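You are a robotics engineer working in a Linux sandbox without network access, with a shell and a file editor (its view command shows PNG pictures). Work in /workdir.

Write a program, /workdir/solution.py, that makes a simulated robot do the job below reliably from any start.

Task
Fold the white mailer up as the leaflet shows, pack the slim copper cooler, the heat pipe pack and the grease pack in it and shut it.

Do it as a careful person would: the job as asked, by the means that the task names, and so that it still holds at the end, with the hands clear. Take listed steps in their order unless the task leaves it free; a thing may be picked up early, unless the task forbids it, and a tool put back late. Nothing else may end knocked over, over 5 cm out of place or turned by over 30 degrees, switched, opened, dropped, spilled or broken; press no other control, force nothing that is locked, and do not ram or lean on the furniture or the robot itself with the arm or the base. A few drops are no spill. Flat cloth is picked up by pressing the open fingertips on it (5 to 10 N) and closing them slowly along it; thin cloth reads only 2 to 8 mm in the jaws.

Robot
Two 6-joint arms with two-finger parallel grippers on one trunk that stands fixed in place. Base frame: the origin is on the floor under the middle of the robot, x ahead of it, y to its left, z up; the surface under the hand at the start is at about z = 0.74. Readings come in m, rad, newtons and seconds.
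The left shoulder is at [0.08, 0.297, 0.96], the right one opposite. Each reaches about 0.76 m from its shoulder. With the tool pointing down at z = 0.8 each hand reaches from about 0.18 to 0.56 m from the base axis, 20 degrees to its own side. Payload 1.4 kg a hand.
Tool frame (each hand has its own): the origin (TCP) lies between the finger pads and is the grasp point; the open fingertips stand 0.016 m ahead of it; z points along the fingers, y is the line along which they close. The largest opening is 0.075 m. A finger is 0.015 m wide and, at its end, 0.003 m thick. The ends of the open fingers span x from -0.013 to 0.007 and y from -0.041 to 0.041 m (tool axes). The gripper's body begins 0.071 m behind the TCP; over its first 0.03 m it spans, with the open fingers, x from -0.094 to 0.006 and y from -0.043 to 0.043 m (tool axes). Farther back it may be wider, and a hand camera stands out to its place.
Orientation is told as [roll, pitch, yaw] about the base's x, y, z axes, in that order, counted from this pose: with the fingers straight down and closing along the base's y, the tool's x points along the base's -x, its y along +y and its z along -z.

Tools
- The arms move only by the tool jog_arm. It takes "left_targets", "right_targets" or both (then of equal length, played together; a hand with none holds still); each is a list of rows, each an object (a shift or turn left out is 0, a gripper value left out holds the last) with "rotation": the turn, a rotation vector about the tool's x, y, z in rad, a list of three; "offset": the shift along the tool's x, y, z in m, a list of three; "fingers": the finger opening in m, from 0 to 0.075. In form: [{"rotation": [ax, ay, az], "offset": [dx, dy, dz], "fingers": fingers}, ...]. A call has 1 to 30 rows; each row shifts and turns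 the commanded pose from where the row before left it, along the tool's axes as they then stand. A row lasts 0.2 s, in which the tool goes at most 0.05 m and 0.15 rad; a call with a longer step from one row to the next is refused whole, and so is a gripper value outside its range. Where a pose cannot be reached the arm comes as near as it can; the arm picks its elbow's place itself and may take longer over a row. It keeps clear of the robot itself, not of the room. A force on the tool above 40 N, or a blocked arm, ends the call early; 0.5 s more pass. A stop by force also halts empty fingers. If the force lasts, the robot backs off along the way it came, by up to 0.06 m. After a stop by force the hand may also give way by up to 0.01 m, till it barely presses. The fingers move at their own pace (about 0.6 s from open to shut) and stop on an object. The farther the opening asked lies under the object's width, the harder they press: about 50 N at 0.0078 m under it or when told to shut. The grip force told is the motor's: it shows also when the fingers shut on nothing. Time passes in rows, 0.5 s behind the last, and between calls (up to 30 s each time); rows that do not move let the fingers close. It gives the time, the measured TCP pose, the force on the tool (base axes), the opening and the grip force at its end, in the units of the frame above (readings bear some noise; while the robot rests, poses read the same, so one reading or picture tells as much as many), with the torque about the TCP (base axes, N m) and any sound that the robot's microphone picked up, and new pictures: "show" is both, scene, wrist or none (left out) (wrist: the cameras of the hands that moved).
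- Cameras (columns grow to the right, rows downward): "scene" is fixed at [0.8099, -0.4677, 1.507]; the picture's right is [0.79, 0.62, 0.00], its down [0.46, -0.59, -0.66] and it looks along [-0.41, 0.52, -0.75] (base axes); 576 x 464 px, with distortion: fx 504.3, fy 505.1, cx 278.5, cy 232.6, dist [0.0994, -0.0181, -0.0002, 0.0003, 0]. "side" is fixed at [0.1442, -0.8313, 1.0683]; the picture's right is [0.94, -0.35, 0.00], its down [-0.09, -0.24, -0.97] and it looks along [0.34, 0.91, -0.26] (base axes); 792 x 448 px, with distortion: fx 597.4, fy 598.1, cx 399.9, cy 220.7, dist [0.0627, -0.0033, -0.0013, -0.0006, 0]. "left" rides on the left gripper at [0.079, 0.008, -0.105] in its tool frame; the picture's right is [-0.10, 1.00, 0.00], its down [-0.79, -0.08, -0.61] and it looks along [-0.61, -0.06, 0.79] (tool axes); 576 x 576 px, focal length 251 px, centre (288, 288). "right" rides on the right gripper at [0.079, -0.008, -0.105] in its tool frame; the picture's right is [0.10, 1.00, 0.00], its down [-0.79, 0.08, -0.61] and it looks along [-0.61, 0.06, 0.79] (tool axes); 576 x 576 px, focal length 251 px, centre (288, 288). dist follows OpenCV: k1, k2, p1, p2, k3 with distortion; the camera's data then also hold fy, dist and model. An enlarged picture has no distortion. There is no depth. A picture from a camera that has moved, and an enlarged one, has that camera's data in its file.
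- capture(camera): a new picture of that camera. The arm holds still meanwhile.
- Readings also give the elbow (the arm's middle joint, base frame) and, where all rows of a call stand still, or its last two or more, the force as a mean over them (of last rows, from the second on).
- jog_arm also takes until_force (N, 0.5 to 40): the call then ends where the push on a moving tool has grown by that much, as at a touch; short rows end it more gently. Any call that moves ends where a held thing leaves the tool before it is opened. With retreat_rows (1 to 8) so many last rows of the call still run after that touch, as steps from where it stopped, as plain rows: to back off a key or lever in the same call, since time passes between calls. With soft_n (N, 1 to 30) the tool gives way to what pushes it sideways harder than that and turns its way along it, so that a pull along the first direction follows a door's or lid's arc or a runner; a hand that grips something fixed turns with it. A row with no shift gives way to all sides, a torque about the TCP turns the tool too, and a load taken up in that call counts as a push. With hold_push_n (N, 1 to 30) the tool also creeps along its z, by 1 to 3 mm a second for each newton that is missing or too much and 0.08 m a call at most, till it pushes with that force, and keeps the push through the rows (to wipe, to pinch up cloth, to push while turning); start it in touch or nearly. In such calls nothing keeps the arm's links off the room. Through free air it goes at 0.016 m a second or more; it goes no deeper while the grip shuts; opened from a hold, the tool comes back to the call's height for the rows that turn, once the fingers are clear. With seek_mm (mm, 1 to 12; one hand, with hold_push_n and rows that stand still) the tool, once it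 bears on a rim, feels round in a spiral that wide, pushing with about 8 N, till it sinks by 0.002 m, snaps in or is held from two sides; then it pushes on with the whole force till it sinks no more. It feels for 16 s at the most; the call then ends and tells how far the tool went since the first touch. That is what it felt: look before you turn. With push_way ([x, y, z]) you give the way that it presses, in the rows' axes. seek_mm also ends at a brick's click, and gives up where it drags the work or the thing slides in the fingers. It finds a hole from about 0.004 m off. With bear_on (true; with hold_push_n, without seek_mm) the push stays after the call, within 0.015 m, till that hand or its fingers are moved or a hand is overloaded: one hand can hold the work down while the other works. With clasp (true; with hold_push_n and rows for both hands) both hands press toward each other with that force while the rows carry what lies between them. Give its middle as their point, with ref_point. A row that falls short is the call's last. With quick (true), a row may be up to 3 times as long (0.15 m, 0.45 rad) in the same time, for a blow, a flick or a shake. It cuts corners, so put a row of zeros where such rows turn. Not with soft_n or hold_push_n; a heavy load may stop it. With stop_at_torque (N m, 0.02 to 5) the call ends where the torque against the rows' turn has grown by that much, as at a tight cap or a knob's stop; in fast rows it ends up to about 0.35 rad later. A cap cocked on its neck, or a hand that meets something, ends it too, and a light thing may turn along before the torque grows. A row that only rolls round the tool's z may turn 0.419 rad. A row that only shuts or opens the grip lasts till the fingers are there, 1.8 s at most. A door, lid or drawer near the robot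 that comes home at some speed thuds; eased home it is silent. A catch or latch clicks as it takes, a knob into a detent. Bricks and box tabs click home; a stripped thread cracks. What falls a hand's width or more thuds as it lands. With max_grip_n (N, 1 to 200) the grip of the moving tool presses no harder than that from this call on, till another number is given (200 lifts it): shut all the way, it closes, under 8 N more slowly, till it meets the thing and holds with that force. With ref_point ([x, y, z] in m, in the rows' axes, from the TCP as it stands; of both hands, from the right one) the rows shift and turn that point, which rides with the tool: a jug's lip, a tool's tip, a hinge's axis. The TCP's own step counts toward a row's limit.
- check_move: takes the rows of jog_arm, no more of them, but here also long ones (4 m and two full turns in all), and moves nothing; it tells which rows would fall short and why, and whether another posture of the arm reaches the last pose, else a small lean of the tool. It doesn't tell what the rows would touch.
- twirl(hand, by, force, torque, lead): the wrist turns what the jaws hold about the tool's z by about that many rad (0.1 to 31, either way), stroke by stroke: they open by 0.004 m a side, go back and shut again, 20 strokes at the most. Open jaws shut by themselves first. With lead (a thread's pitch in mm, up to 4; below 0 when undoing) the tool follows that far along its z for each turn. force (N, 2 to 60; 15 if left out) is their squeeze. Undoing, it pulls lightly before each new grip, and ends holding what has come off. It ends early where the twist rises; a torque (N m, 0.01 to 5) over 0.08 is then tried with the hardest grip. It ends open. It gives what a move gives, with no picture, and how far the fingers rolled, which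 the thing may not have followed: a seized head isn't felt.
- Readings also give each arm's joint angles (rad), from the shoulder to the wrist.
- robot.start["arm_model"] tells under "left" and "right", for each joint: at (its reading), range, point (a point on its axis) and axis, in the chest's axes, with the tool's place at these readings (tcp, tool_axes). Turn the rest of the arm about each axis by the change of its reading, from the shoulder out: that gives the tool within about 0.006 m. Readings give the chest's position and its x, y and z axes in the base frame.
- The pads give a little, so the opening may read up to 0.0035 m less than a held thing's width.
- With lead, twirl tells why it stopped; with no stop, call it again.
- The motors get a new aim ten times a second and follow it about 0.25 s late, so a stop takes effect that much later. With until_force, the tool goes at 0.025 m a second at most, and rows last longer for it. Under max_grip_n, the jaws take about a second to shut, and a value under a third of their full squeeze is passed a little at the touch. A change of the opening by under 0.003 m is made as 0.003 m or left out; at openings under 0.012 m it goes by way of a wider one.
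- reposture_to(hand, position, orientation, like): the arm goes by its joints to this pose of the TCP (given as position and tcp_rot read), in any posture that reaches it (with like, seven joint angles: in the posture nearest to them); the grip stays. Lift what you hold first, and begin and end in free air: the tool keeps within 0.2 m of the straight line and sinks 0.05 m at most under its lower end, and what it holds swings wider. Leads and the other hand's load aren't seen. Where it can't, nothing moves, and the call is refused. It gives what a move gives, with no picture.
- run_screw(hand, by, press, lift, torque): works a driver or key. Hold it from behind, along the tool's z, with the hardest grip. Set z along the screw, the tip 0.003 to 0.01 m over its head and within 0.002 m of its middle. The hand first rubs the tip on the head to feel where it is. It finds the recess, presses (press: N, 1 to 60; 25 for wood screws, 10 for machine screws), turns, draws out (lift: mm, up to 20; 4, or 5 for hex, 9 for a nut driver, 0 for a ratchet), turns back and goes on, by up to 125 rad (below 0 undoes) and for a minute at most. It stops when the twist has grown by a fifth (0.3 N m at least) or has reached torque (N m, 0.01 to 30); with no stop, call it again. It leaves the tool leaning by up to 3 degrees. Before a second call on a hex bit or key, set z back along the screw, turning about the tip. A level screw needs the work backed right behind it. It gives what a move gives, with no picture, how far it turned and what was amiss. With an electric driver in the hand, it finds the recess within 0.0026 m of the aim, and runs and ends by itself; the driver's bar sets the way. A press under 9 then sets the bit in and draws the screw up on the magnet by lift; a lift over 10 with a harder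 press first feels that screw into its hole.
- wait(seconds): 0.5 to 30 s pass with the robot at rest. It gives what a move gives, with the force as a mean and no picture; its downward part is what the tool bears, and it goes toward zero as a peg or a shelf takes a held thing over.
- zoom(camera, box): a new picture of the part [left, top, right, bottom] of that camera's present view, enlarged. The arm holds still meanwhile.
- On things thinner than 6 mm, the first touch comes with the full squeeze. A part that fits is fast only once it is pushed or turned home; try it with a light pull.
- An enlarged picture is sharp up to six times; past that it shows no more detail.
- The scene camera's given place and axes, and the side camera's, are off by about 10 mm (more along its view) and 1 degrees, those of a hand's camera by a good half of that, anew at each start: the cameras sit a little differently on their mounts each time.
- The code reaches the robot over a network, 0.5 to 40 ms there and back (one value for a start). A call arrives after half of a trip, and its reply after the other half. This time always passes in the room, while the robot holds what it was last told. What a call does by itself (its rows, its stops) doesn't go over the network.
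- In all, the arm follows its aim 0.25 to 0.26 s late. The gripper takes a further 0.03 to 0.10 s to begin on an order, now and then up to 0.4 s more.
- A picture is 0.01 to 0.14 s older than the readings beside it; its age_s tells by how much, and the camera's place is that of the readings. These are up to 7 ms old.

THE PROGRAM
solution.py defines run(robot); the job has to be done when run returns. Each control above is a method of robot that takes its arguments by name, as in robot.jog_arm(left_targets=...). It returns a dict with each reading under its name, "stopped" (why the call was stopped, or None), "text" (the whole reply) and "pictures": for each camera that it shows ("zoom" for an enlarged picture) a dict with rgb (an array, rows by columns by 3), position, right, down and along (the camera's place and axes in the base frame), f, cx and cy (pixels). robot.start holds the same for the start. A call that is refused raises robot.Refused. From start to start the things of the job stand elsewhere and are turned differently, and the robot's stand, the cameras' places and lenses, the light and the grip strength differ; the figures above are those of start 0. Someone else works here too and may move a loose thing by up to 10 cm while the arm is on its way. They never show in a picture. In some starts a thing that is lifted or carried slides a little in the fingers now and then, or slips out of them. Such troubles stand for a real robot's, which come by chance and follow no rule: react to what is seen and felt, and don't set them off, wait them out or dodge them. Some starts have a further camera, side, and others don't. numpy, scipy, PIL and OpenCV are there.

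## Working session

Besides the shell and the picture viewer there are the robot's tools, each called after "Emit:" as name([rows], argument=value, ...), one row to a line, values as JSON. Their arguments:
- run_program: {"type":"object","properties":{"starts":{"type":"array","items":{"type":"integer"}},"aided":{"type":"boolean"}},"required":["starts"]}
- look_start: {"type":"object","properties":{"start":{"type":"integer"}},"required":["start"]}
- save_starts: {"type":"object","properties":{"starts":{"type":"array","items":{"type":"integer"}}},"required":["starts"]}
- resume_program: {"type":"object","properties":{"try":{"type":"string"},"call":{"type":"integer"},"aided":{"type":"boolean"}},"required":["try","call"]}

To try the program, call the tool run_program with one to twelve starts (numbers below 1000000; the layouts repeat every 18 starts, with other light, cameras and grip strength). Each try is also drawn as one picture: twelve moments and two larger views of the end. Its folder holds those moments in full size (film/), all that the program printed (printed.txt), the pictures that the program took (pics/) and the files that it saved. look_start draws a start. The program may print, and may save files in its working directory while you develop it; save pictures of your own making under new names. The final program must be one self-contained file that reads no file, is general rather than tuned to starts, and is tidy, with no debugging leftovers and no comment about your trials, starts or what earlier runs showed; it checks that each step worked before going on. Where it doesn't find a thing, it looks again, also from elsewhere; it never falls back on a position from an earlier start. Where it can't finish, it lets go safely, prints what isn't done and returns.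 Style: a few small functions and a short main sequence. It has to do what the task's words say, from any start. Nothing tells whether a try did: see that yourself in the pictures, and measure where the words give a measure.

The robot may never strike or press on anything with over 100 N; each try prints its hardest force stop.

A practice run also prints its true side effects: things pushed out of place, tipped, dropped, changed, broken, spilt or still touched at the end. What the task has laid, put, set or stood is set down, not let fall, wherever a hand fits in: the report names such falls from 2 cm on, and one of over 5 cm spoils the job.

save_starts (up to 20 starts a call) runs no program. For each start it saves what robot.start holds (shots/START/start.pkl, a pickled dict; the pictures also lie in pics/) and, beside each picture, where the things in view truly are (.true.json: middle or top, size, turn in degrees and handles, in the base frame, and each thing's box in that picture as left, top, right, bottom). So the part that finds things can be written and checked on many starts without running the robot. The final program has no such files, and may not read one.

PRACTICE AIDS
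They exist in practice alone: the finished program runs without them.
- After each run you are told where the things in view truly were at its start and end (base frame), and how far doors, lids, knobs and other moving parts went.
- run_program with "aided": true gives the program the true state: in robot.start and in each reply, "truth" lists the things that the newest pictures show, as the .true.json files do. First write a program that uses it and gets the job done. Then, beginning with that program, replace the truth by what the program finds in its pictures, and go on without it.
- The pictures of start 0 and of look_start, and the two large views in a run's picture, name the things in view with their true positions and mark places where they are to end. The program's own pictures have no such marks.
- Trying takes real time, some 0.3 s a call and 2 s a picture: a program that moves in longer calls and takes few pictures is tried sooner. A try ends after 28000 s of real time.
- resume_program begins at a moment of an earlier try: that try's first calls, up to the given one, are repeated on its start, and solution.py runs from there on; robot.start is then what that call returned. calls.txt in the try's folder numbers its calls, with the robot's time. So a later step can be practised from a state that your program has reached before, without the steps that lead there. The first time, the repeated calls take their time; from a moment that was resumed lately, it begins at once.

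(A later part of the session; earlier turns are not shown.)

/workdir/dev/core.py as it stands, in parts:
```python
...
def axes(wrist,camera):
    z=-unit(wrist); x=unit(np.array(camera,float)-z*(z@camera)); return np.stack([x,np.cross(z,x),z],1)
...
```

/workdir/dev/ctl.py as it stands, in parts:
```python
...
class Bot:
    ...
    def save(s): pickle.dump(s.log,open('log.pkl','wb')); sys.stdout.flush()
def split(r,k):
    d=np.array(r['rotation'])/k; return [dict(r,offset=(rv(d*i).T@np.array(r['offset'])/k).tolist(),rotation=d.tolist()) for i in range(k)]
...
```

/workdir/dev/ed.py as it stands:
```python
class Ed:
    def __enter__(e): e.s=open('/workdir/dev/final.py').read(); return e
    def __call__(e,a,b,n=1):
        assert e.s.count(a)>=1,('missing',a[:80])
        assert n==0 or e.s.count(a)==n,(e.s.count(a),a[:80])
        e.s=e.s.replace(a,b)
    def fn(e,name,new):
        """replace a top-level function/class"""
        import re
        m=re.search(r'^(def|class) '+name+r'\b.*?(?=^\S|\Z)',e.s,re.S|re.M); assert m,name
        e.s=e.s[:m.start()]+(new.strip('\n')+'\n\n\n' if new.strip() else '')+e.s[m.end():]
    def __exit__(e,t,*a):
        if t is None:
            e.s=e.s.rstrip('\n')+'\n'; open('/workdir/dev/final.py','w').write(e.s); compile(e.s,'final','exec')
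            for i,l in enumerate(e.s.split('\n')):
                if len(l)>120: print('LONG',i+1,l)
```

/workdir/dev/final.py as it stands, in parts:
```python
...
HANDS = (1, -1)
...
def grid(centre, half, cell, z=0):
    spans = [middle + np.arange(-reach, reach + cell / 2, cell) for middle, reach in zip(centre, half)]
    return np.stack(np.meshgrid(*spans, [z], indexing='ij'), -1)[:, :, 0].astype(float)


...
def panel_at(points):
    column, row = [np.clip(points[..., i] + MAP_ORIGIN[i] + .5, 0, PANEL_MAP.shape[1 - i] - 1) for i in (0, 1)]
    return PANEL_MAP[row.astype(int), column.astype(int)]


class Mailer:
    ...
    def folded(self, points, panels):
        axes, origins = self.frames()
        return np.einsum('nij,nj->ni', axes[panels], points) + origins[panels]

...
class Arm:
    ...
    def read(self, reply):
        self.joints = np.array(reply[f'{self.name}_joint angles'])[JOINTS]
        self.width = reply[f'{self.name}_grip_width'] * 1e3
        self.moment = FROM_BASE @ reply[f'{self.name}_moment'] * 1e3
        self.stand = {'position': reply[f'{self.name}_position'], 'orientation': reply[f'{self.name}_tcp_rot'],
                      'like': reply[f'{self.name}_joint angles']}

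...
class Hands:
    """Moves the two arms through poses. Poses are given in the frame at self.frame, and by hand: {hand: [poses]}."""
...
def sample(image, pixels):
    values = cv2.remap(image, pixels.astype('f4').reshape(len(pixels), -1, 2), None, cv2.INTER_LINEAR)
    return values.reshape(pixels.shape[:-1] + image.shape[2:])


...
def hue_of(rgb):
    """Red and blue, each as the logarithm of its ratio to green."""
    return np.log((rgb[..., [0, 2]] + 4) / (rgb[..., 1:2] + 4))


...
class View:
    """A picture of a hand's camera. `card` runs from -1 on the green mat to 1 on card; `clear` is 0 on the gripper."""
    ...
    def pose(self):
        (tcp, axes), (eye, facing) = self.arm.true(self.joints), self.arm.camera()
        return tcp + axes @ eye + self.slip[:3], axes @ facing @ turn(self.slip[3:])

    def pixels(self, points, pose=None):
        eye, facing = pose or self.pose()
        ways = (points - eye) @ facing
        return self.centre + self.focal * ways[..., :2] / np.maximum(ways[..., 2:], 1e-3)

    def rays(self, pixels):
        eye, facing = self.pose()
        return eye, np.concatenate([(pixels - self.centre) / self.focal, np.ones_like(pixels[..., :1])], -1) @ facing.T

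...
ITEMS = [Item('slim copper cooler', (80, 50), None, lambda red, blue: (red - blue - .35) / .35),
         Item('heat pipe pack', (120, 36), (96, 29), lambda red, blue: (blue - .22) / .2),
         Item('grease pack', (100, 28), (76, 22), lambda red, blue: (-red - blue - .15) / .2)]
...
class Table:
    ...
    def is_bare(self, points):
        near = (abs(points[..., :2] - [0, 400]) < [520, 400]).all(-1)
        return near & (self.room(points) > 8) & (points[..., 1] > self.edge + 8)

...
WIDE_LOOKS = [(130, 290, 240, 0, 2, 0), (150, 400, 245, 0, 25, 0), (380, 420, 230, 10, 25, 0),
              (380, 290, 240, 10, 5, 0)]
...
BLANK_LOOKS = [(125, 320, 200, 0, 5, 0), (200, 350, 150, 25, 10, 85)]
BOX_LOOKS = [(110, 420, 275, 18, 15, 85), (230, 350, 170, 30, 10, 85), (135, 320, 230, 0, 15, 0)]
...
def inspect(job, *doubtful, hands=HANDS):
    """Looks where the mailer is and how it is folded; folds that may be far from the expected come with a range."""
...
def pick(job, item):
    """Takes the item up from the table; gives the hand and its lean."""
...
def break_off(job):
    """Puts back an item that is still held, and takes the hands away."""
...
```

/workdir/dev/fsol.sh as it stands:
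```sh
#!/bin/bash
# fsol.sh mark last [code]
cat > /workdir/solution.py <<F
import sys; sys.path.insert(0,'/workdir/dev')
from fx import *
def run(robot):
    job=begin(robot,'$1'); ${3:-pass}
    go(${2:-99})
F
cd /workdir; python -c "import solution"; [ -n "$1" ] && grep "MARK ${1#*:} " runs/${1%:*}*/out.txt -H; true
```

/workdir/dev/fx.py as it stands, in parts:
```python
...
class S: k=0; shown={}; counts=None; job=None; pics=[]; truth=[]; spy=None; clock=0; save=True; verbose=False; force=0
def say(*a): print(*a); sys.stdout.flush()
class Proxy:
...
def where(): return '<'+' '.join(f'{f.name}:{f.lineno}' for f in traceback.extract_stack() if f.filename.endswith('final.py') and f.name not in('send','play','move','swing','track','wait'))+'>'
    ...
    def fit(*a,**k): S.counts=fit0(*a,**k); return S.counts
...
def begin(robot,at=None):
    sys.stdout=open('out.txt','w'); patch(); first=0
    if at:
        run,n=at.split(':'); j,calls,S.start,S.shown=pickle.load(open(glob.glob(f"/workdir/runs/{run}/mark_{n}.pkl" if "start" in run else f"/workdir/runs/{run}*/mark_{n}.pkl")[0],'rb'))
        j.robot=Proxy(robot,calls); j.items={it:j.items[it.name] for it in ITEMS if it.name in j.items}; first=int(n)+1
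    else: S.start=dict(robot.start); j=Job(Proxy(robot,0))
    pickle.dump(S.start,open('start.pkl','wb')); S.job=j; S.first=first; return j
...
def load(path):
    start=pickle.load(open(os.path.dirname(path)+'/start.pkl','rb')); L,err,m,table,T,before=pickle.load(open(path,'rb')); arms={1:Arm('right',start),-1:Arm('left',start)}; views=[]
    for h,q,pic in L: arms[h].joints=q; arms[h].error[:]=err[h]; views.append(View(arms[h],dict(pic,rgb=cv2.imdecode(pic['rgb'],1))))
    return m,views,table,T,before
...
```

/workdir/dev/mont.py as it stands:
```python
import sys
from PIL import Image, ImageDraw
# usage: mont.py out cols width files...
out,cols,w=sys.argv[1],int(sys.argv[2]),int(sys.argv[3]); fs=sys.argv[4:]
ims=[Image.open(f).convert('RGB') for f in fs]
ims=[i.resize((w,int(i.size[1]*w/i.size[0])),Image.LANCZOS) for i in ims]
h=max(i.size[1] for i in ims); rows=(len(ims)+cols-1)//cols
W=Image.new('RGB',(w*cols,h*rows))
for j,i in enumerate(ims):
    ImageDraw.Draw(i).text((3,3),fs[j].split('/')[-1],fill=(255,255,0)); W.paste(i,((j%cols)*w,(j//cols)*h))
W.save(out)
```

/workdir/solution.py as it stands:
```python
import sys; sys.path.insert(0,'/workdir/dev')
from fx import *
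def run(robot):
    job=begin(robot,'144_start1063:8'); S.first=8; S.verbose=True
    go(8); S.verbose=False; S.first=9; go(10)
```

View /workdir/pics/m.png

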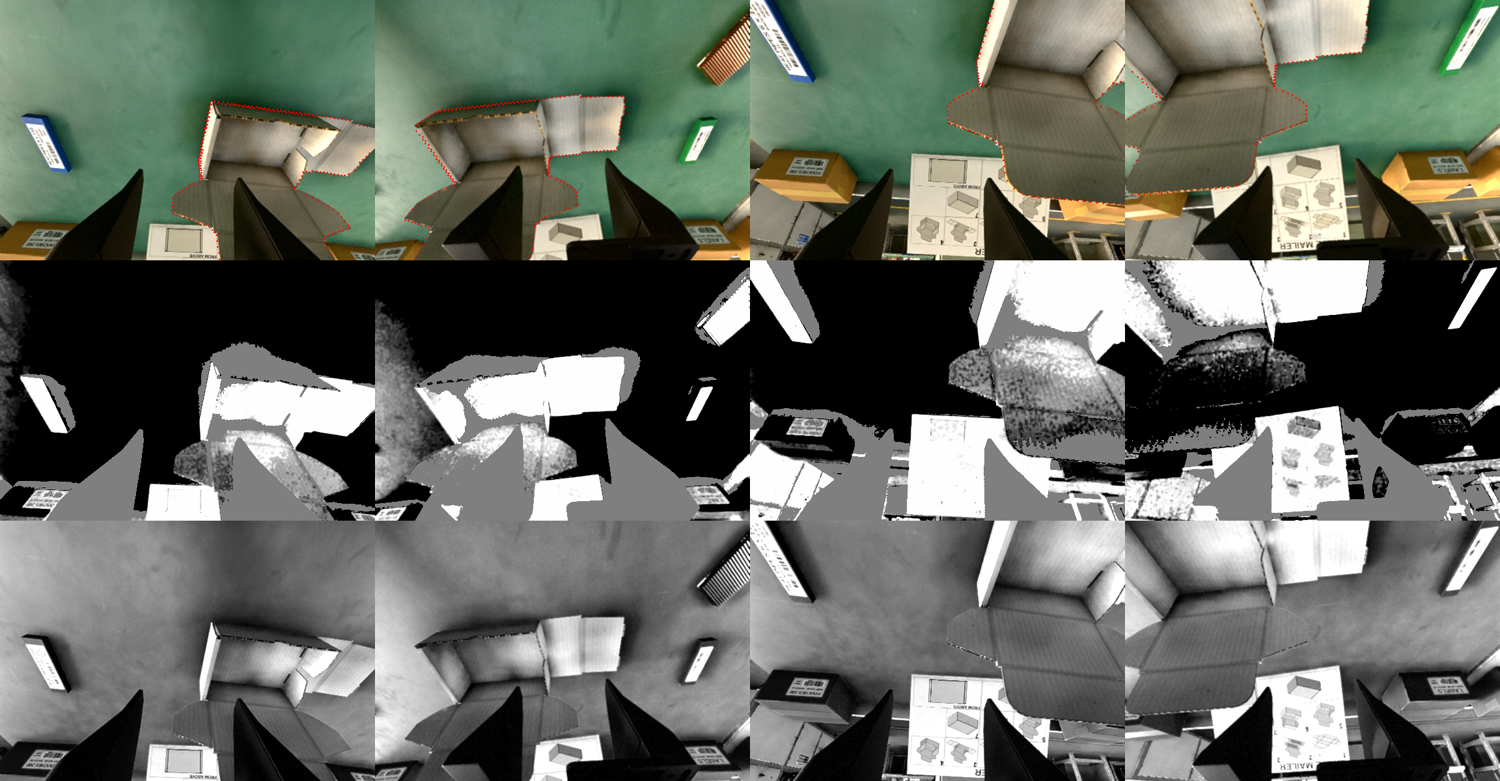

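```bash
cd /workdir/runs; cut -c1-170 146_start1063/out.txt | grep -v "<rise\|tour" ; cd ../dev; cat > /tmp/hue.py <<'E'
import sys; sys.path.insert(0,'/workdir/dev')
from fx import *
import pickle,glob
def views_of(path):
    d=os.path.dirname(path); j=pickle.load(open(d+'/mark_0.pkl','rb'))[0]; L,err,m,table,T,before=pickle.load(open(path,'rb')); vs=[]
    for h,q,pic in L:
        j.arms[h].joints=q; j.arms[h].width=75; j.arms[h].error[:]=err[h]; vs.append(View(j.arms[h],dict(pic,rgb=cv2.imdecode(pic['rgb'],1))))
    return m,vs,table,T,before
if __name__=='__main__':
  np.set_printoptions(precision=2)
  for run in sorted(glob.glob('/workdir/runs/1[34][824]_start*')):
    o=open(run+'/out.txt').read() if os.path.exists(run+'/out.txt') else ''
    import re
    k=re.findall(r' n(\d+) t=\d+ inspect[^\n]*i\+=8[5-9]',o)
    if not k or not os.path.exists(run+'/mark_0.pkl'): continue
    m,vs,*_=views_of(f'{run}/n{k[0]}_inspect.pkl'); s=run.split('/')[-1][-4:]
    for v in vs[:2]:
        eye,ways=v.rays(grid((287,200),(285,198),3)[...,:2]); px=grid((287,200),(285,198),3)[...,:2]
        P=grid((0,165),(130,35),3).reshape(-1,3); P=P[panel_at(P)>0]; p=v.pixels(m.folded(P,panel_at(P))); ok=sample(v.clear,p[:,None])[:,0]>.9
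        rgb=sample(v.rgb,p[ok][:,None])[:,0]; lid=np.median(hue_of(rgb)-v.arm.cast,0)
        h=hue_of(v.rgb)-v.arm.cast; on=(v.rgb.max(2)>55)&(-h.mean(2)>.05); mat=np.median(h[on],0)
        print(s,'lid',np.median(rgb,0).round(),lid,'mat',np.median(v.rgb[on],0).round(),mat,'mean %.2f proj %.2f red %.2f'%(lid.mean()/mat.mean(),lid@mat/(mat@mat),lid[0]/mat[0]))
E
python /tmp/hue.py
```

```text
     R [ 55. -59.  55.] e [ 1.2 -1.4 -2.2] F [-0. -1. -6.] w 44.5 M [  90.   10. -150.] rot [-0.3 -0.2 -0.1] set_front_wall:1398>
     L [-35.   0.   8.] e [-1.4 -0.5 -2.4] F [-0.  1. -3.] w 0.0 M [130.   0.  80.] rot [-0.   0.1  0.1] set_front_wall:1398>
     L [-35.   0.   2.] e [-2.3 -1.6 -0.9] F [ 1.  1. 18.] w 0.0 M [-70.  90.  30.] rot [-0.   0.6 -0.1] set_front_wall:1399>
     R [ 55. -59.  55.] e [ 1.2 -2.  -3.4] F [1. 2. 7.] w 2.5 M [-130.   -0.  260.] rot [-0.1 -0.5  0.1] pinch:1382>
     R [ 95. -65. 127.] e [ 0.7 -2.1 -2.2] F [-3.  0. -4.] w 26.6 M [ 150.  -40. -120.] rot [-0.  -0.3  0. ] let_go:1390>
     L [-35.   0. 110.] e [-1.9 -1.3 -5.2] F [ 0. -1. -4.] w 0.0 M [120.  30.  10.] rot [-0.5  0.1  0.2] set_front_wall:1402>
 n01 t=636 inspect at [  0.8 361.1  -0.2] err [-3.2 -2.9 -0.2] F=87/86 c=175
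--- MARK 8 call 659 t 636 F 20 cpu 5 (set the front wall upright)
DONE
 n02 t=686 inspect at [ -0.7 370.   -0.5] err [-3.7 -3.   0.5] B=90/86 c=84
   STOP stopped in row 5 (right hand): the held thing left the tool; the commanded pose is now the measured one <fold_side:1554 work_at:1232 attempt:1151 action:1547 roll
   SOUND click, click <fold_side:1554 work_at:1232 attempt:1151 action:1548 seat:1496>
 n03 t=736 inspect at [ -1.7 369.2  -2.3] err [-1.7 -2.8 -0.3] be+=90/90 i+=87/90 o+=90/89 t+=93/90 c=96
--- MARK 9 call 767 t 736 F 24 cpu 9 (fold the back wall and the right side)
 n04 t=756 inspect at [ -4.4 366.9  -3.2] err [-3.4 -6.1 -1.2] o+=90/80 c=66
   STOP stopped in row 5 (left hand): the held thing left the tool; the commanded pose is now the measured one <fold_side:1554 work_at:1232 attempt:1151 action:1547 roll:
   SOUND click, click <fold_side:1554 work_at:1232 attempt:1151 action:1548 seat:1496>
 n05 t=810 inspect at [ -2.1 371.4  -2.2] err [-2.1 -1.6 -0.2] be-=90/90 i-=86/90 o-=90/88 t-=95/90 c=86
--- MARK 10 call 838 t 810 F 22 cpu 14 (fold the left side)
DONE
1029 lid [52. 58. 44.] [ 0.01 -0.16] mat [ 86. 116.  89.] [-0.17 -0.15] mean 0.47 proj 0.43 red -0.07
1029 lid [76. 71. 58.] [ 0.08 -0.17] mat [ 95. 117.  89.] [-0.1  -0.21] mean 0.29 proj 0.51 red -0.81
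1036 lid [71. 65. 55.] [ 0.08 -0.14] mat [ 96. 126. 104.] [-0.23 -0.17] mean 0.15 proj 0.06 red -0.35
1036 lid [87. 80. 68.] [ 0.08 -0.13] mat [110. 140. 119.] [-0.2  -0.14] mean 0.17 proj 0.05 red -0.38
1038 lid [76. 74. 65.] [ 0.08 -0.12] mat [ 86. 114.  94.] [-0.25 -0.17] mean 0.11 proj 0.02 red -0.31
1038 lid [82. 81. 66.] [ 0.09 -0.15] mat [ 92. 119.  96.] [-0.22 -0.18] mean 0.16 proj 0.09 red -0.42
1039 lid [62. 67. 52.] [-0.01 -0.14] mat [ 95. 140. 117.] [-0.3  -0.11] mean 0.36 proj 0.17 red 0.02
1039 lid [75. 69. 50.] [ 0.12 -0.25] mat [111. 141. 109.] [-0.16 -0.2 ] mean 0.37 proj 0.47 red -0.72
1040 lid [79. 79. 73.] [ 0.03 -0.07] mat [112. 147. 130.] [-0.25 -0.1 ] mean 0.13 proj 0.01 red -0.10
1040 lid [77. 79. 80.] [-0.03 -0.02] mat [104. 139. 131.] [-0.3  -0.07] mean 0.14 proj 0.12 red 0.11
1041 lid [79. 73. 61.] [ 0.09 -0.15] mat [ 84. 111.  86.] [-0.26 -0.23] mean 0.13 proj 0.09 red -0.36
1041 lid [87. 84. 74.] [ 0.04 -0.11] mat [101. 134. 111.] [-0.26 -0.16] mean 0.18 proj 0.09 red -0.14
1042 lid [59. 62. 51.] [ 0.04 -0.12] mat [ 75. 104.  87.] [-0.29 -0.15] mean 0.17 proj 0.04 red -0.15
1042 lid [68. 64. 55.] [ 0.05 -0.14] mat [ 91. 115.  99.] [-0.23 -0.14] mean 0.24 proj 0.12 red -0.20
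1043 lid [78. 73. 56.] [ 0.09 -0.23] mat [ 84. 111.  84.] [-0.24 -0.25] mean 0.29 proj 0.29 red -0.36
1043 lid [71. 66. 49.] [ 0.11 -0.24] mat [72. 94. 69.] [-0.24 -0.23] mean 0.27 proj 0.26 red -0.48
1037 lid [72. 74. 65.] [ 0.01 -0.07] mat [ 89. 119.  97.] [-0.26 -0.18] mean 0.13 proj 0.09 red -0.05
1037 lid [63. 63. 57.] [ 0.02 -0.08] mat [ 83. 111.  93.] [-0.25 -0.14] mean 0.16 proj 0.08 red -0.08
1073 lid [59. 55. 38.] [ 0.09 -0.34] mat [75. 89. 65.] [-0.16 -0.25] mean 0.61 proj 0.78 red -0.53
1073 lid [76. 69. 50.] [ 0.12 -0.27] mat [72. 88. 64.] [-0.16 -0.27] mean 0.36 proj 0.56 red -0.76
1091 lid [87. 93. 85.] [-0.02 -0.05] mat [105. 142. 120.] [-0.24 -0.12] mean 0.19 proj 0.14 red 0.07
1091 lid [92. 91. 79.] [ 0.04 -0.11] mat [103. 130. 103.] [-0.16 -0.19] mean 0.20 proj 0.22 red -0.27
1062 lid [58. 58. 43.] [ 0.03 -0.25] mat [63. 86. 67.] [-0.27 -0.2 ] mean 0.48 proj 0.39 red -0.11
1062 lid [68. 65. 50.] [ 0.07 -0.22] mat [64. 87. 68.] [-0.28 -0.23] mean 0.30 proj 0.23 red -0.24
```

```bash
cd /workdir/dev; python - <<'E'
from ed import Ed
with Ed() as e:
    e("for looks in (BOX_LOOKS if mailer['outer', -1] > 60 else BLANK_LOOKS, WIDE_LOOKS):","for looks, enough in ((BOX_LOOKS if mailer['outer', -1] > 60 else BLANK_LOOKS, 50), (WIDE_LOOKS, 25)):")
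    e("if found > (50 if hands == HANDS else 35) and","if found > enough * (1 if hands == HANDS else .7) and")
E
./fsol.sh 144_start1062:7 99
```

```text
runs/144_start1062/out.txt:--- MARK 7 call 589 t 543 F 18 cpu 53 (fold the left front ear)
```

Emit:
resume_program(try="144_start1062", call=589, aided=true)

```text
start 1062: the program ran to its end; ended at 1200 s after 668 calls; force stops 0; side effects: none; picture: runs/147_start1062/film.png
truly, at the start (base frame, m): white mailer middle [0.306, 0.029, 0.741], turned -98.0 degrees; slim copper cooler middle [0.273, 0.392, 0.748], turned -37.0 degrees; white mailer inside top [0.31, 0.028, 0.743], turned -98.0 degrees; heat pipe pack middle [0.433, -0.296, 0.748], turned 123.0 degrees; grease pack middle [0.486, 0.25, 0.748], turned -15.0 degrees; white mailer right outer wall middle [0.287, -0.097, 0.741], turned to -0.0 degrees (shut 90.0, open 0.0); white mailer right front ear middle [0.201, -0.072, 0.741], turned to -0.0 degrees (shut 90.0, open 0.0); white mailer front wall middle [0.217, 0.042, 0.741], turned to 0.0 degrees (shut 90.0, open 0.0); white mailer right wall top middle [0.282, -0.134, 0.741], turned to 0.0 degrees (shut 90.0, open 0.0); white mailer left outer wall middle [0.325, 0.155, 0.741], turned to -0.0 degrees (shut 90.0, open 0.0); white mailer left wall top middle [0.33, 0.192, 0.741], turned to 0.0 degrees (shut 90.0, open 0.0); white mailer left front ear middle [0.235, 0.156, 0.741], turned to -0.0 degrees (shut 90.0, open 0.0); white mailer right back ear middle [0.377, -0.098, 0.741], turned to 0.0 degrees (shut 90.0, open 0.0); white mailer back wall middle [0.396, 0.015, 0.741], turned to -0.0 degrees (shut 90.0, open 0.0); white mailer left inner wall middle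 [0.335, 0.228, 0.741], turned to 0.0 degrees (shut 90.0, open 0.0); white mailer right inner wall middle [0.277, -0.171, 0.741], turned to 0.0 degrees (shut 90.0, open 0.0)
truly, at the end (base frame, m): white mailer middle [0.339, -0.006, 0.741], turned -97.0 degrees; slim copper cooler middle [0.336, -0.002, 0.751], turned -98.0 degrees; white mailer inside top [0.343, -0.006, 0.743], turned -97.0 degrees; heat pipe pack middle [0.334, -0.01, 0.767], turned -97.0 degrees; grease pack middle [0.326, -0.005, 0.783], turned -98.0 degrees; white mailer right wall top middle [0.328, -0.095, 0.809], turned to 93.1 degrees (shut 90.0, open 0.0); white mailer left wall top middle [0.351, 0.084, 0.809], turned to 93.0 degrees (shut 90.0, open 0.0); white mailer right lid wing middle [0.331, -0.086, 0.782], turned to 92.9 degrees (shut 90.0, open 0.0); white mailer right outer wall middle [0.328, -0.099, 0.776], turned to 89.6 degrees (shut 90.0, open 0.0); white mailer left lid wing middle [0.351, 0.074, 0.782], turned to 94.2 degrees (shut 90.0, open 0.0); white mailer left front ear middle [0.319, 0.088, 0.774], turned to 89.5 degrees (shut 90.0, open 0.0); white mailer right inner wall middle [0.329, -0.092, 0.776], turned to 86.3 degrees (shut 90.0, open 0.0); white mailer left outer wall middle [0.351, 0.087, 0.776], turned to 89.6 degrees (shut 90.0, open 0.0); white mailer right front ear middle [0.297, -0.091, 0.774], turned to 89.5 degrees (shut 90.0, open 0.0); white mailer left inner wall middle [0.35, 0.08, 0.776], turned to 86.4 degrees (shut 90.0, open 0.0); white mailer right back ear middle [0.359, -0.099, 0.774], turned to 89.5 degrees (shut 90.0, open 0.0)
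truly, parts that move: white mailer right outer wall turns from 90 (shut) to 0 (open) degrees: -0 at the start, -0 to 90.4 on the way, 89.6 at the end; white mailer right front ear turns from 90 (shut) to 0 (open) degrees: -0 at the start, -31.2 to 149.5 on the way, 89.5 at the end; white mailer front wall turns from 90 (shut) to 0 (open) degrees: 0 at the start, 0 to 148 on the way, 89.4 at the end; white mailer right wall top turns from 90 (shut) to 0 (open) degrees: 0 at the start, -0.1 to 99.1 on the way, 93.1 at the end; white mailer left outer wall turns from 90 (shut) to 0 (open) degrees: -0 at the start, -0.1 to 90.4 on the way, 89.6 at the end; white mailer left wall top turns from 90 (shut) to 0 (open) degrees: 0 at the start, 0 to 99.3 on the way, 93 at the end; white mailer left front ear turns from 90 (shut) to 0 (open) degrees: -0 at the start, -31.2 to 148 on the way, 89.5 at the end; white mailer right back ear turns from 90 (shut) to 0 (open) degrees: 0 at the start, 0 to 157 on the way, 89.5 at the end
```

```bash
cd /workdir/runs; cut -c1-170 147_start1062/out.txt | grep -v "MARK\|SOUND\|STOP"; cd ../dev; cat > /tmp/ev.py <<'E'
import sys; sys.path.insert(0,'/workdir/dev'); sys.path.insert(0,'/tmp')
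from fx import *
import pickle,glob,copy,re
from multiprocessing import Pool
def views_of(path,w):
    d=os.path.dirname(path); j=pickle.load(open(sorted(glob.glob(d+'/mark_*.pkl'))[0],'rb'))[0]; L,err,m,table,T,before=pickle.load(open(path,'rb')); vs=[]
    for h,q,pic in L:
        j.arms[h].joints=q; j.arms[h].width=75; j.arms[h].error[:]=err[h]; v=View(j.arms[h],dict(pic,rgb=cv2.imdecode(pic['rgb'],1)))
        hue = hue_of(cv2.GaussianBlur(v.rgb, (0, 0), .8)) - v.arm.cast; mat=(hue-v.hue)[0,0]; W=np.array([w,1-w])
        v.card=(np.clip(1.9-4.5*(hue@W)/(mat@W),-1,1)*(v.rgb.max(2)>55)).astype('f4'); vs.append(v)
    return m,vs,table,T,before
def one(path):
    out=[]
    for w in (.5,.65):
        m,vs,table,T,before=views_of(path,w); vs=vs[:6 if before['outer',-1]>60 else 4]
        if len({v.arm.name for v in vs[:2]})==1: vs=vs[:len(vs)//2]
        c=fit(m,vs,(6,4,3),folds=True).mean()
        px=grid((287,200),(285,198),5)[...,:2]; ins=[];outs=[]
        for v in vs:
            eye,ways=v.rays(px); floor=eye+ways*eye[2]/np.maximum(-ways[...,2:],1e-3); e=sample(v.card*v.clear,px); ok=table.is_bare(floor)&(sample(v.clear,px)>.9)
            hit=m.hit(eye,ways); ins+=list(e[hit&ok]); outs+=list(e[~hit&ok])
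        out+=[c,np.mean(np.array(ins)<0)*100,np.mean(np.array(outs)>0)*100]
    return out
if __name__=='__main__':
    for run in sorted(glob.glob('/workdir/runs/1[34][8247]_start*')):
        P=sorted(glob.glob(run+'/n*_inspect.pkl'))
        if not P or not glob.glob(run+'/mark_*.pkl') or 'start1063' in run or '132' in run or '134' in run or '137' in run: continue
        with Pool(4) as p: R=np.array(p.map(one,P[::2]))
        print(run[-13:],'cmin %.0f>%.0f cmean %.0f>%.0f | card-as-mat%% max %.0f>%.0f mean %.1f>%.1f | mat-as-card%% max %.1f>%.1f mean %.1f>%.1f'%(*R[:,[0,3]].min(0),*R[:,[0,3]].mean(0),*R[:,[1,4]].max(0),*R[:,[1,4]].mean(0),*R[:,[2,5]].max(0),*R[:,[2,5]].mean(0)))
E
timeout 560 python /tmp/ev.py
```

```text
 n01 t=568 inspect at [  4.3 359.4   1.8] err [ 0.3  1.4 -0.2] F=86/86 c=121
 n02 t=617 inspect at [ -0.5 360.9   0.1] err [0.5 0.9 0.1] B=88/85 c=72
 n03 t=665 inspect at [ -1.7 361.3  -1.1] err [ 0.3  0.3 -0.1] fe+=90/90 i+=93/90 o+=90/88 t+=86/90 c=54
 n04 t=684 inspect at [ -1.5 362.3  -0.8] err [0.5 1.3 0.2]  c=42
 n05 t=736 inspect at [  1.5 363.   -0.5] err [2.5 2.  0.5] be-=90/90 fe-=90/90 i-=87/90 o-=90/89 t-=92/90 c=57
 n06 t=801 inspect at [  2.5 362.7  -1.5] err [1.5 1.7 0.5] Fl=-12/-14 w+=93/93 c=58
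 n07 t=865 inspect at [  2.2 361.7  -0.9] err [1.2 1.7 0.1] i+=86/90 t+=93/90 w-=94/92 c=70
 n08 t=913 inspect at [  2.6 361.2  -0.9] err [1.6 1.2 0.1] Fl=57/55 L=-41/-39 c=74
   find slim c v8 s=0.81 [-360.5  359.    41.5] err [ 0.5 -1.   0.5]
   find slim c v1 s=0.90 [-359.5  362.    40. ] err [ 1.5  2.  -1. ]
   find slim c v8 s=0.84 [-365.5  366.    43. ] err [0.5 0.  1. ]
   find slim c v1 s=0.90 [-363.5  368.    41.5] err [ 2.5  2.  -0.5]
   find slim c v8 s=0.85 [-369.   371.5   44.5] err [0.  0.5 1.5]
   find slim c v1 s=0.91 [-367.   373.5   43. ] err [2.  2.5 0. ]
 n12 t=1040 inspect at [  1.2 354.6   0.7] err [1.2 1.6 0.7]  c=69
   tint area 7944
   find heat p v1 s=0.85 [399.  428.5  90. ] err [-1.   2.5  0. ]
 n14 t=1084 inspect at [  1.6 354.4   0.6] err [1.6 1.4 0.6]  c=72
   tint area 2163
   find grease v1 s=0.79 [-404.5  469.5   90. ] err [ 1.5  1.5 -1. ]
   find grease v1 s=0.81 [-406.   471.5   90. ] err [ 0.   3.5 -1. ]
 n17 t=1133 inspect at [  1.3 354.2   0.7] err [1.3 1.2 0.7]  c=65
   tint area 1097
 n18 t=1200 inspect at [  7.  341.8  -7.4] err [ 1.   2.8 -0.4] L=92/88 c=110
DONE
138_start1029 cmin 57>57 cmean 113>109 | card-as-mat% max 6>1 mean 1.7>0.7 | mat-as-card% max 6.7>7.1 mean 4.9>5.2
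138_start1036 cmin 75>69 cmean 123>119 | card-as-mat% max 8>4 mean 2.8>1.0 | mat-as-card% max 4.2>4.6 mean 3.0>3.4
138_start1037 cmin 164>160 cmean 168>163 | card-as-mat% max 1>0 mean 0.5>0.4 | mat-as-card% max 4.7>4.8 mean 4.5>4.6
138_start1038 cmin 54>52 cmean 118>113 | card-as-mat% max 3>2 mean 1.7>0.7 | mat-as-card% max 4.2>4.4 mean 3.0>3.3
138_start1039 cmin 73>79 cmean 134>130 | card-as-mat% max 28>6 mean 7.4>2.3 | mat-as-card% max 2.6>2.9 mean 1.8>2.1
138_start1040 cmin 94>93 cmean 150>149 | card-as-mat% max 8>7 mean 3.7>2.8 | mat-as-card% max 3.0>3.2 mean 2.3>2.5
138_start1041 cmin 93>92 cmean 140>139 | card-as-mat% max 8>4 mean 2.5>0.9 | mat-as-card% max 3.6>4.1 mean 2.8>3.2
138_start1042 cmin 46>46 cmean 127>124 | card-as-mat% max 5>3 mean 2.3>1.3 | mat-as-card% max 4.3>4.6 mean 2.7>3.0
138_start1043 cmin 46>42 cmean 120>116 | card-as-mat% max 9>3 mean 3.2>1.3 | mat-as-card% max 4.3>5.0 mean 3.1>3.6
142_start1037 cmin 68>66 cmean 122>119 | card-as-mat% max 6>4 mean 2.5>1.5 | mat-as-card% max 4.7>4.8 mean 3.6>3.6
142_start1073 cmin 54>48 cmean 109>104 | card-as-mat% max 16>3 mean 5.2>1.2 | mat-as-card% max 4.6>5.4 mean 3.3>4.2
142_start1091 cmin 69>67 cmean 126>124 | card-as-mat% max 9>8 mean 4.4>3.4 | mat-as-card% max 3.4>3.7 mean 2.8>3.0
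144_start1062 cmin 47>45 cmean 125>119 | card-as-mat% max 6>1 mean 1.2>0.3 | mat-as-card% max 5.4>5.9 mean 5.0>5.6
147_start1062 cmin 53>51 cmean 72>68 | card-as-mat% max 6>2 mean 3.0>0.9 | mat-as-card% max 5.0>5.8 mean 3.9>4.8
```

```bash
cd /workdir/runs; sed -n '/MARK 13/,/MARK 14/p' 147_start1062/out.txt | cut -c1-250; grep -h -B1 -A2 "lift:" 138*/out.txt 142*/out.txt 125*/out.txt | cut -c1-230 | head -20; ls 147_start1062/*.pkl | tr '\n' ' '; awk '$2>905 && $2<1000 && $4!="check_move"' 147_start1062/calls.txt | awk '{printf "%s %s %s; ",$1,$2,$4}'
```

```text
--- MARK 13 call 912 t 913 F 18 cpu 25 (fold the flap)
   find slim c v8 s=0.81 [-360.5  359.    41.5] err [ 0.5 -1.   0.5]
   find slim c v1 s=0.90 [-359.5  362.    40. ] err [ 1.5  2.  -1. ]
   find slim c v8 s=0.84 [-365.5  366.    43. ] err [0.5 0.  1. ]
   find slim c v1 s=0.90 [-363.5  368.    41.5] err [ 2.5  2.  -0.5]
   find slim c v8 s=0.85 [-369.   371.5   44.5] err [0.  0.5 1.5]
   find slim c v1 s=0.91 [-367.   373.5   43. ] err [2.  2.5 0. ]
 n12 t=1040 inspect at [  1.2 354.6   0.7] err [1.2 1.6 0.7]  c=69
   tint area 7944
--- MARK 14 call 1073 t 1040 F 32 cpu 31 (pack the slim copper cooler)
   find slim c v1 s=0.63 [-276.   555.5   -4.5] err [-4.   0.5 -0.5]
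   STOP stopped in row 6 (left hand): the held thing left the tool; the commanded pose is now the measured one <pack:1207 attempt:1147 lay_in:1192 pick:1112 lift:1094> [0.4, 0.7, -0.9] [0.0, -0.1, 0.3]
   find slim c v8 s=0.86 [-273.   551.5   -4.5] err [-2.  -0.5  0.5]
   find slim c v1 s=0.64 [-273.5  553.5  174.5] err [-2.5  1.5 -0.5]
147_start1062/mark_10.pkl 147_start1062/mark_11.pkl 147_start1062/mark_12.pkl 147_start1062/mark_13.pkl 147_start1062/mark_14.pkl 147_start1062/mark_15.pkl 147_start1062/mark_16.pkl 147_start1062/mark_17.pkl 147_start1062/mark_8.pkl 147_start1062/mark_9.pkl 147_start1062/n01_inspect.pkl 147_start1062/n02_inspect.pkl 147_start1062/n03_inspect.pkl 147_start1062/n04_inspect.pkl 147_start1062/n05_inspect.pkl 147_start1062/n06_inspect.pkl 147_start1062/n07_inspect.pkl 147_start1062/n08_inspect.pkl 147_start1062/n09_find.pkl 147_start1062/n10_find.pkl 147_start1062/n11_find.pkl 147_start1062/n12_inspect.pkl 147_start1062/n13_find.pkl 147_start1062/n14_inspect.pkl 147_start1062/n15_find.pkl 147_start1062/n16_find.pkl 147_start1062/n17_inspect.pkl 147_start1062/n18_inspect.pkl 147_start1062/start.pkl 904 906.9 jog_arm; 905 907.9 wait; 906 908.0 capture; 907 908.0 capture; 909 912.0 jog_arm; 910 913.0 wait; 911 913.0 capture; 912 913.1 capture; 914 920.1 jog_arm; 916 923.0 jog_arm; 918 924.3 jog_arm; 920 925.0 jog_arm; 922 926.4 jog_arm; 924 930.1 jog_arm; 926 932.1 jog_arm; 928 933.2 jog_arm; 930 936.5 jog_arm; 931 937.5 wait; 932 937.5 capture; 933 937.6 capture; 935 939.2 jog_arm; 936 940.2 wait; 937 940.2 capture; 938 940.2 capture; 940 942.4 jog_arm; 941 943.4 wait; 942 943.4 capture; 943 943.5 capture; 945 945.1 jog_arm; 946 946.1 wait; 947 946.1 capture; 948 946.1 capture; 950 948.8 jog_arm; 952 950.3 jog_arm; 954 951.2 jog_arm; 955 952.2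 wait; 956 952.2 capture; 958 953.9 jog_arm; 960 954.6 jog_arm; 962 956.5 jog_arm; 964 958.1 jog_arm; 966 959.6 jog_arm; 968 960.5 jog_arm; 970 964.1 jog_arm; 971 965.1 wait; 972 965.1 capture; 973 965.1 capture; 975 966.9 jog_arm; 976 967.9 wait; 977 967.9 capture; 978 968.0 capture; 980 970.2 jog_arm; 981 971.2 wait; 982 971.2 capture; 983 971.2 capture; 985 972.8 jog_arm; 986 973.8 wait; 987 973.8 capture; 988 973.9 capture; 990 976.3 jog_arm; 992 977.9 jog_arm; 994 978.6 jog_arm; 995 979.6 wait; 996 979.6 capture; 998 981.2 jog_arm; 1000 982.0 jog_arm; 1002 983.9 jog_arm; 1004 986.0 jog_arm; 1006 987.0 jog_arm; 1008 990.5 jog_arm; 1009 991.5 wait; 1010 991.5 capture; 1011 991.6 capture; 1013 993.3 jog_arm; 1014 994.3 wait; 1015 994.3 capture; 1016 994.3 capture; 1018 996.5 jog_arm; 1019 997.5 wait; 1020 997.5 capture; 1021 997.6 capture; 1023 999.2 jog_arm; 
```

```bash
cd /workdir/dev; cat > ../solution.py <<'E'
import sys; sys.path.insert(0,'/workdir/dev')
from fx import *
def run(robot):
    job=begin(robot,'147_start1062:13'); S.verbose=True
    lift0=F.lift
    def lift(job,hand,item,pose):
        r=lift0(job,hand,item,pose); say('lifted',r,'axes z',pose.axes[:,2]*100); return r
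    F.lift=lift
    move=F.Hands.move
    def mv(s,*a,**k):
        move(s,*a,**k)
        if 'lift' in where().split()[-1]:
            S.k+=1; r=s.robot.r.capture(camera='left'); Image.fromarray(r['pictures']['left']['rgb'][150:400,160:410]).save(f'e{S.k:02d}.png')
            say('   e%d'%S.k,[(t['centre'],t['tilt'],t['yaw']) for t in r.get('truth',[]) if 'cooler' in t['name']],S.reply['left_finger_force'])
    F.Hands.move=mv
    F.pick(job,ITEMS[0]); F.break_off(job)
E
cd ..; python -c "import solution"
```

```text
(no output)
```

Emit:
resume_program(try="147_start1062", call=912, aided=true)

```text
start 1062: the program ran to its end; ended at 1003 s after 123 calls; force stops 0; side effects: none; picture: runs/148_start1062/film.png
truly, at the start (base frame, m): white mailer middle [0.306, 0.029, 0.741], turned -98.0 degrees; slim copper cooler middle [0.273, 0.392, 0.748], turned -37.0 degrees; white mailer inside top [0.31, 0.028, 0.743], turned -98.0 degrees; heat pipe pack middle [0.433, -0.296, 0.748], turned 123.0 degrees; grease pack middle [0.486, 0.25, 0.748], turned -15.0 degrees; white mailer right outer wall middle [0.287, -0.097, 0.741], turned to -0.0 degrees (shut 90.0, open 0.0); white mailer right front ear middle [0.201, -0.072, 0.741], turned to -0.0 degrees (shut 90.0, open 0.0); white mailer front wall middle [0.217, 0.042, 0.741], turned to 0.0 degrees (shut 90.0, open 0.0); white mailer right wall top middle [0.282, -0.134, 0.741], turned to 0.0 degrees (shut 90.0, open 0.0); white mailer left outer wall middle [0.325, 0.155, 0.741], turned to -0.0 degrees (shut 90.0, open 0.0); white mailer left wall top middle [0.33, 0.192, 0.741], turned to 0.0 degrees (shut 90.0, open 0.0); white mailer left front ear middle [0.235, 0.156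, 0.741], turned to -0.0 degrees (shut 90.0, open 0.0); white mailer right back ear middle [0.377, -0.098, 0.741], turned to 0.0 degrees (shut 90.0, open 0.0); white mailer back wall middle [0.396, 0.015, 0.741], turned to -0.0 degrees (shut 90.0, open 0.0); white mailer left inner wall middle [0.335, 0.228, 0.741], turned to 0.0 degrees (shut 90.0, open 0.0); white mailer right inner wall middle [0.277, -0.171, 0.741], turned to 0.0 degrees (shut 90.0, open 0.0)
truly, at the end (base frame, m): white mailer middle [0.36, -0.001, 0.741], turned -91.0 degrees; slim copper cooler middle [0.35, 0.367, 0.748], turned -47.0 degrees; white mailer inside top [0.364, -0.001, 0.743], turned -91.0 degrees; heat pipe pack middle [0.426, -0.4, 0.748], turned -180.0 degrees; grease pack middle [0.455, 0.403, 0.748], turned 0.0 degrees; white mailer left wall top middle [0.362, 0.089, 0.809], turned to 93.0 degrees (shut 90.0, open 0.0); white mailer right wall top middle [0.358, -0.092, 0.809], turned to 93.1 degrees (shut 90.0, open 0.0); white mailer right lid wing middle [0.433, -0.083, 0.867], turned to 93.1 degrees (shut 90.0, open 0.0); white mailer left lid wing middle [0.436, 0.077, 0.867], turned to 94.3 degrees (shut 90.0, open 0.0); white mailer left front ear middle [0.33, 0.089, 0.774], turned to 89.5 degrees (shut 90.0, open 0.0); white mailer left outer wall middle [0.362, 0.092, 0.776], turned to 89.6 degrees (shut 90.0, open 0.0); white mailer right front ear middle [0.327, -0.091, 0.774], turned to 89.5 degrees (shut 90.0, open 0.0); white mailer right outer wall middle [0.358, -0.095, 0.776], turned to 89.6 degrees (shut 90.0, open 0.0); white mailer left inner wall middle [0.362, 0.085, 0.776], turned to 86.4 degrees (shut 90.0, open 0.0); white mailer right inner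 wall middle [0.358, -0.088, 0.776], turned to 86.3 degrees (shut 90.0, open 0.0); white mailer right back ear middle [0.39, -0.092, 0.774], turned to 89.5 degrees (shut 90.0, open 0.0)
truly, parts that move: white mailer right outer wall turns from 90 (shut) to 0 (open) degrees: -0 at the start, -0 to 90.4 on the way, 89.6 at the end; white mailer right front ear turns from 90 (shut) to 0 (open) degrees: -0 at the start, -0 to 90.2 on the way, 89.5 at the end; white mailer front wall turns from 90 (shut) to 0 (open) degrees: 0 at the start, 0 to 89.5 on the way, 89.5 at the end; white mailer right wall top turns from 90 (shut) to 0 (open) degrees: 0 at the start, 0 to 99.1 on the way, 93.1 at the end; white mailer left outer wall turns from 90 (shut) to 0 (open) degrees: -0 at the start, -0 to 90.4 on the way, 89.6 at the end; white mailer left wall top turns from 90 (shut) to 0 (open) degrees: 0 at the start, 0 to 99.3 on the way, 93 at the end; white mailer left front ear turns from 90 (shut) to 0 (open) degrees: -0 at the start, -0 to 90 on the way, 89.5 at the end; white mailer right back ear turns from 90 (shut) to 0 (open) degrees: 0 at the start, 0 to 91.3 on the way, 89.5 at the end
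```

```bash
cd /workdir/runs/148_start1062; grep -v "stroke:\|rise:" out.txt | cut -c1-175; python /workdir/dev/mont.py /workdir/pics/m.png 5 250 e*.png
```

```text
   find slim c v8 s=0.81 [-361.   359.    41.5] err [ 1.   1.  -0.5]
     L [-361.  359.   30.] e [ 2.2 -7.7 -3.2] F [ 1. -4.  4.] w 74.9 M [-110.  130. -100.] rot [-0.8 -0.3 -0.2] lies_still:1084>
   find slim c v1 s=0.92 [-360.   359.    41.5] err [ 2.   1.  -0.5]
     L [-360.  359.    5.] e [ 0.2 -6.1  8.5] F [  4. -14.  29.] w 73.9 M [980. 710. -30.] rot [-1.2 -0.   0.8] lift:1095>
   e2 [([0.358, 0.362, 0.748], 0, -48.0)] 0.0
     L [-360.  359.    5.] e [-5.2  7.5 10.1] F [-1.  2. 15.] w 49.9 M [  0. 250.  70.] rot [2.1 1.4 0.5] lift:1096>
   e3 [([0.365, 0.367, 0.748], 0, -48.0)] 7.8
     L [-360.  359.   80.] e [ 0.  -6.  -0.8] F [ 1.  0. -5.] w 34.9 M [ 70. 130.  90.] rot [-0.6  0.1  0.5] lift:1098>
   e4 [([0.359, 0.365, 0.748], 0, -48.0)] 0.0
     L [-360.  359.   80.] e [ 0.8 -7.6 -3.6] F [ 2. -7.  1.] w 74.9 M [-80.  90. 100.] rot [-1.1  0.1 -0.3] lift:1101>
   e5 [([0.359, 0.365, 0.748], 0, -48.0)] 0.0
   find slim c v8 s=0.85 [-364.5  360.    43. ] err [0.5 1.  1. ]
lifted False axes z [ 25.6  22.7 -94. ]
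     L [-364.  360.   30.] e [ 1.6 -8.9 -5.2] F [ 0. -5.  2.] w 74.9 M [-110.  120.  -50.] rot [-1.  -0.4 -0.3] lies_still:1084>
   find slim c v1 s=0.92 [-363.5  361.    41.5] err [ 1.5  2.  -0.5]
     L [-364.  361.    5.] e [-4.6 11.3  7.4] F [ 1. -9. 18.] w 74.6 M [580. 260. -30.] rot [2.2 0.8 0.1] lift:1095>
   e7 [([0.359, 0.365, 0.748], 0, -48.0)] 0.0
     L [-364.  361.    5.] e [-2.8  4.7 -0.5] F [-2.  1.  4.] w 50.2 M [ 10.  40. -10.] rot [2.1 0.9 0. ] lift:1096>
   e8 [([0.363, 0.37, 0.748], 0, -47.0)] 12.5
     L [-364.  361.   80.] e [ 1.8 -8.5 -5.6] F [ 0.  0. -7.] w 49.9 M [130. 130. -40.] rot [-1.1  0.  -0.1] lift:1098>
   e9 [([0.348, 0.366, 0.818], 3, -47.0)] 11.7
lifted True axes z [ 25.   23.3 -94. ]
     L [-270.  340.  150.] e [-0.5 -7.8 -3.9] F [-1.  5. -2.] w 49.9 M [ 150. -130. -110.] rot [-1.2  0.  -0.1] <break_off:1140>
     L [-364.  360.  100.] e [-0.5 -9.4 -5. ] F [0. 1. 2.] w 49.9 M [-210.   70.   90.] rot [-1.3  0.1 -0.2] set_down:1124>
     L [-364.  360.   35.] e [-1.2 -2.6 -0.7] F [-1.  0.  2.] w 49.9 M [-220.  110.   30.] rot [ 0.   0.4 -0.5] set_down:1124>
     L [-364.  360.   22.] e [-1.1 -1.   0.3] F [-1.  1.  3.] w 49.9 M [-170.   40.  130.] rot [ 0.4  0.3 -0.6] set_down:1124>
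     L [-364.  360.    1.] e [-1.5 -7.   2.3] F [ 1. -1. 10.] w 49.9 M [-150.   60.  -90.] rot [-0.4  0.3 -0.3] set_down:1128>
     L [-364.  360.  110.] e [-2.4 -4.3 -1.2] F [ 1. -1. -4.] w 59.8 M [150. -80.   0.] rot [-0.1  0.5 -0.2] set_down:1130>
     R [274. 342. 146.] e [ 3.7  3.3 -3.1] F [-2. -8. -1.] w 0.0 M [-100.   30. -100.] rot [-0.3  0.1  0.2] withdraw:866>
     L [-367.  356.  109.] e [-0.4 -5.1 -1.1] F [-1.  8. -1.] w 74.9 M [ -60. -160.   90.] rot [-0.5  0.4 -0.4] withdraw:866>
     R [300. 330. 190.] e [ 3.9  4.2 -1.1] F [1. 8. 2.] w 0.0 M [-120.   70.  -50.] rot [-0.   0.2  0.2] withdraw:871>
     L [-300.  330.  190.] e [ 0.5 -2.9  0.2] F [-2.  6.  2.] w 74.9 M [ -90. -130. -100.] rot [ 0.2 -0.  -0.1] withdraw:871>
```

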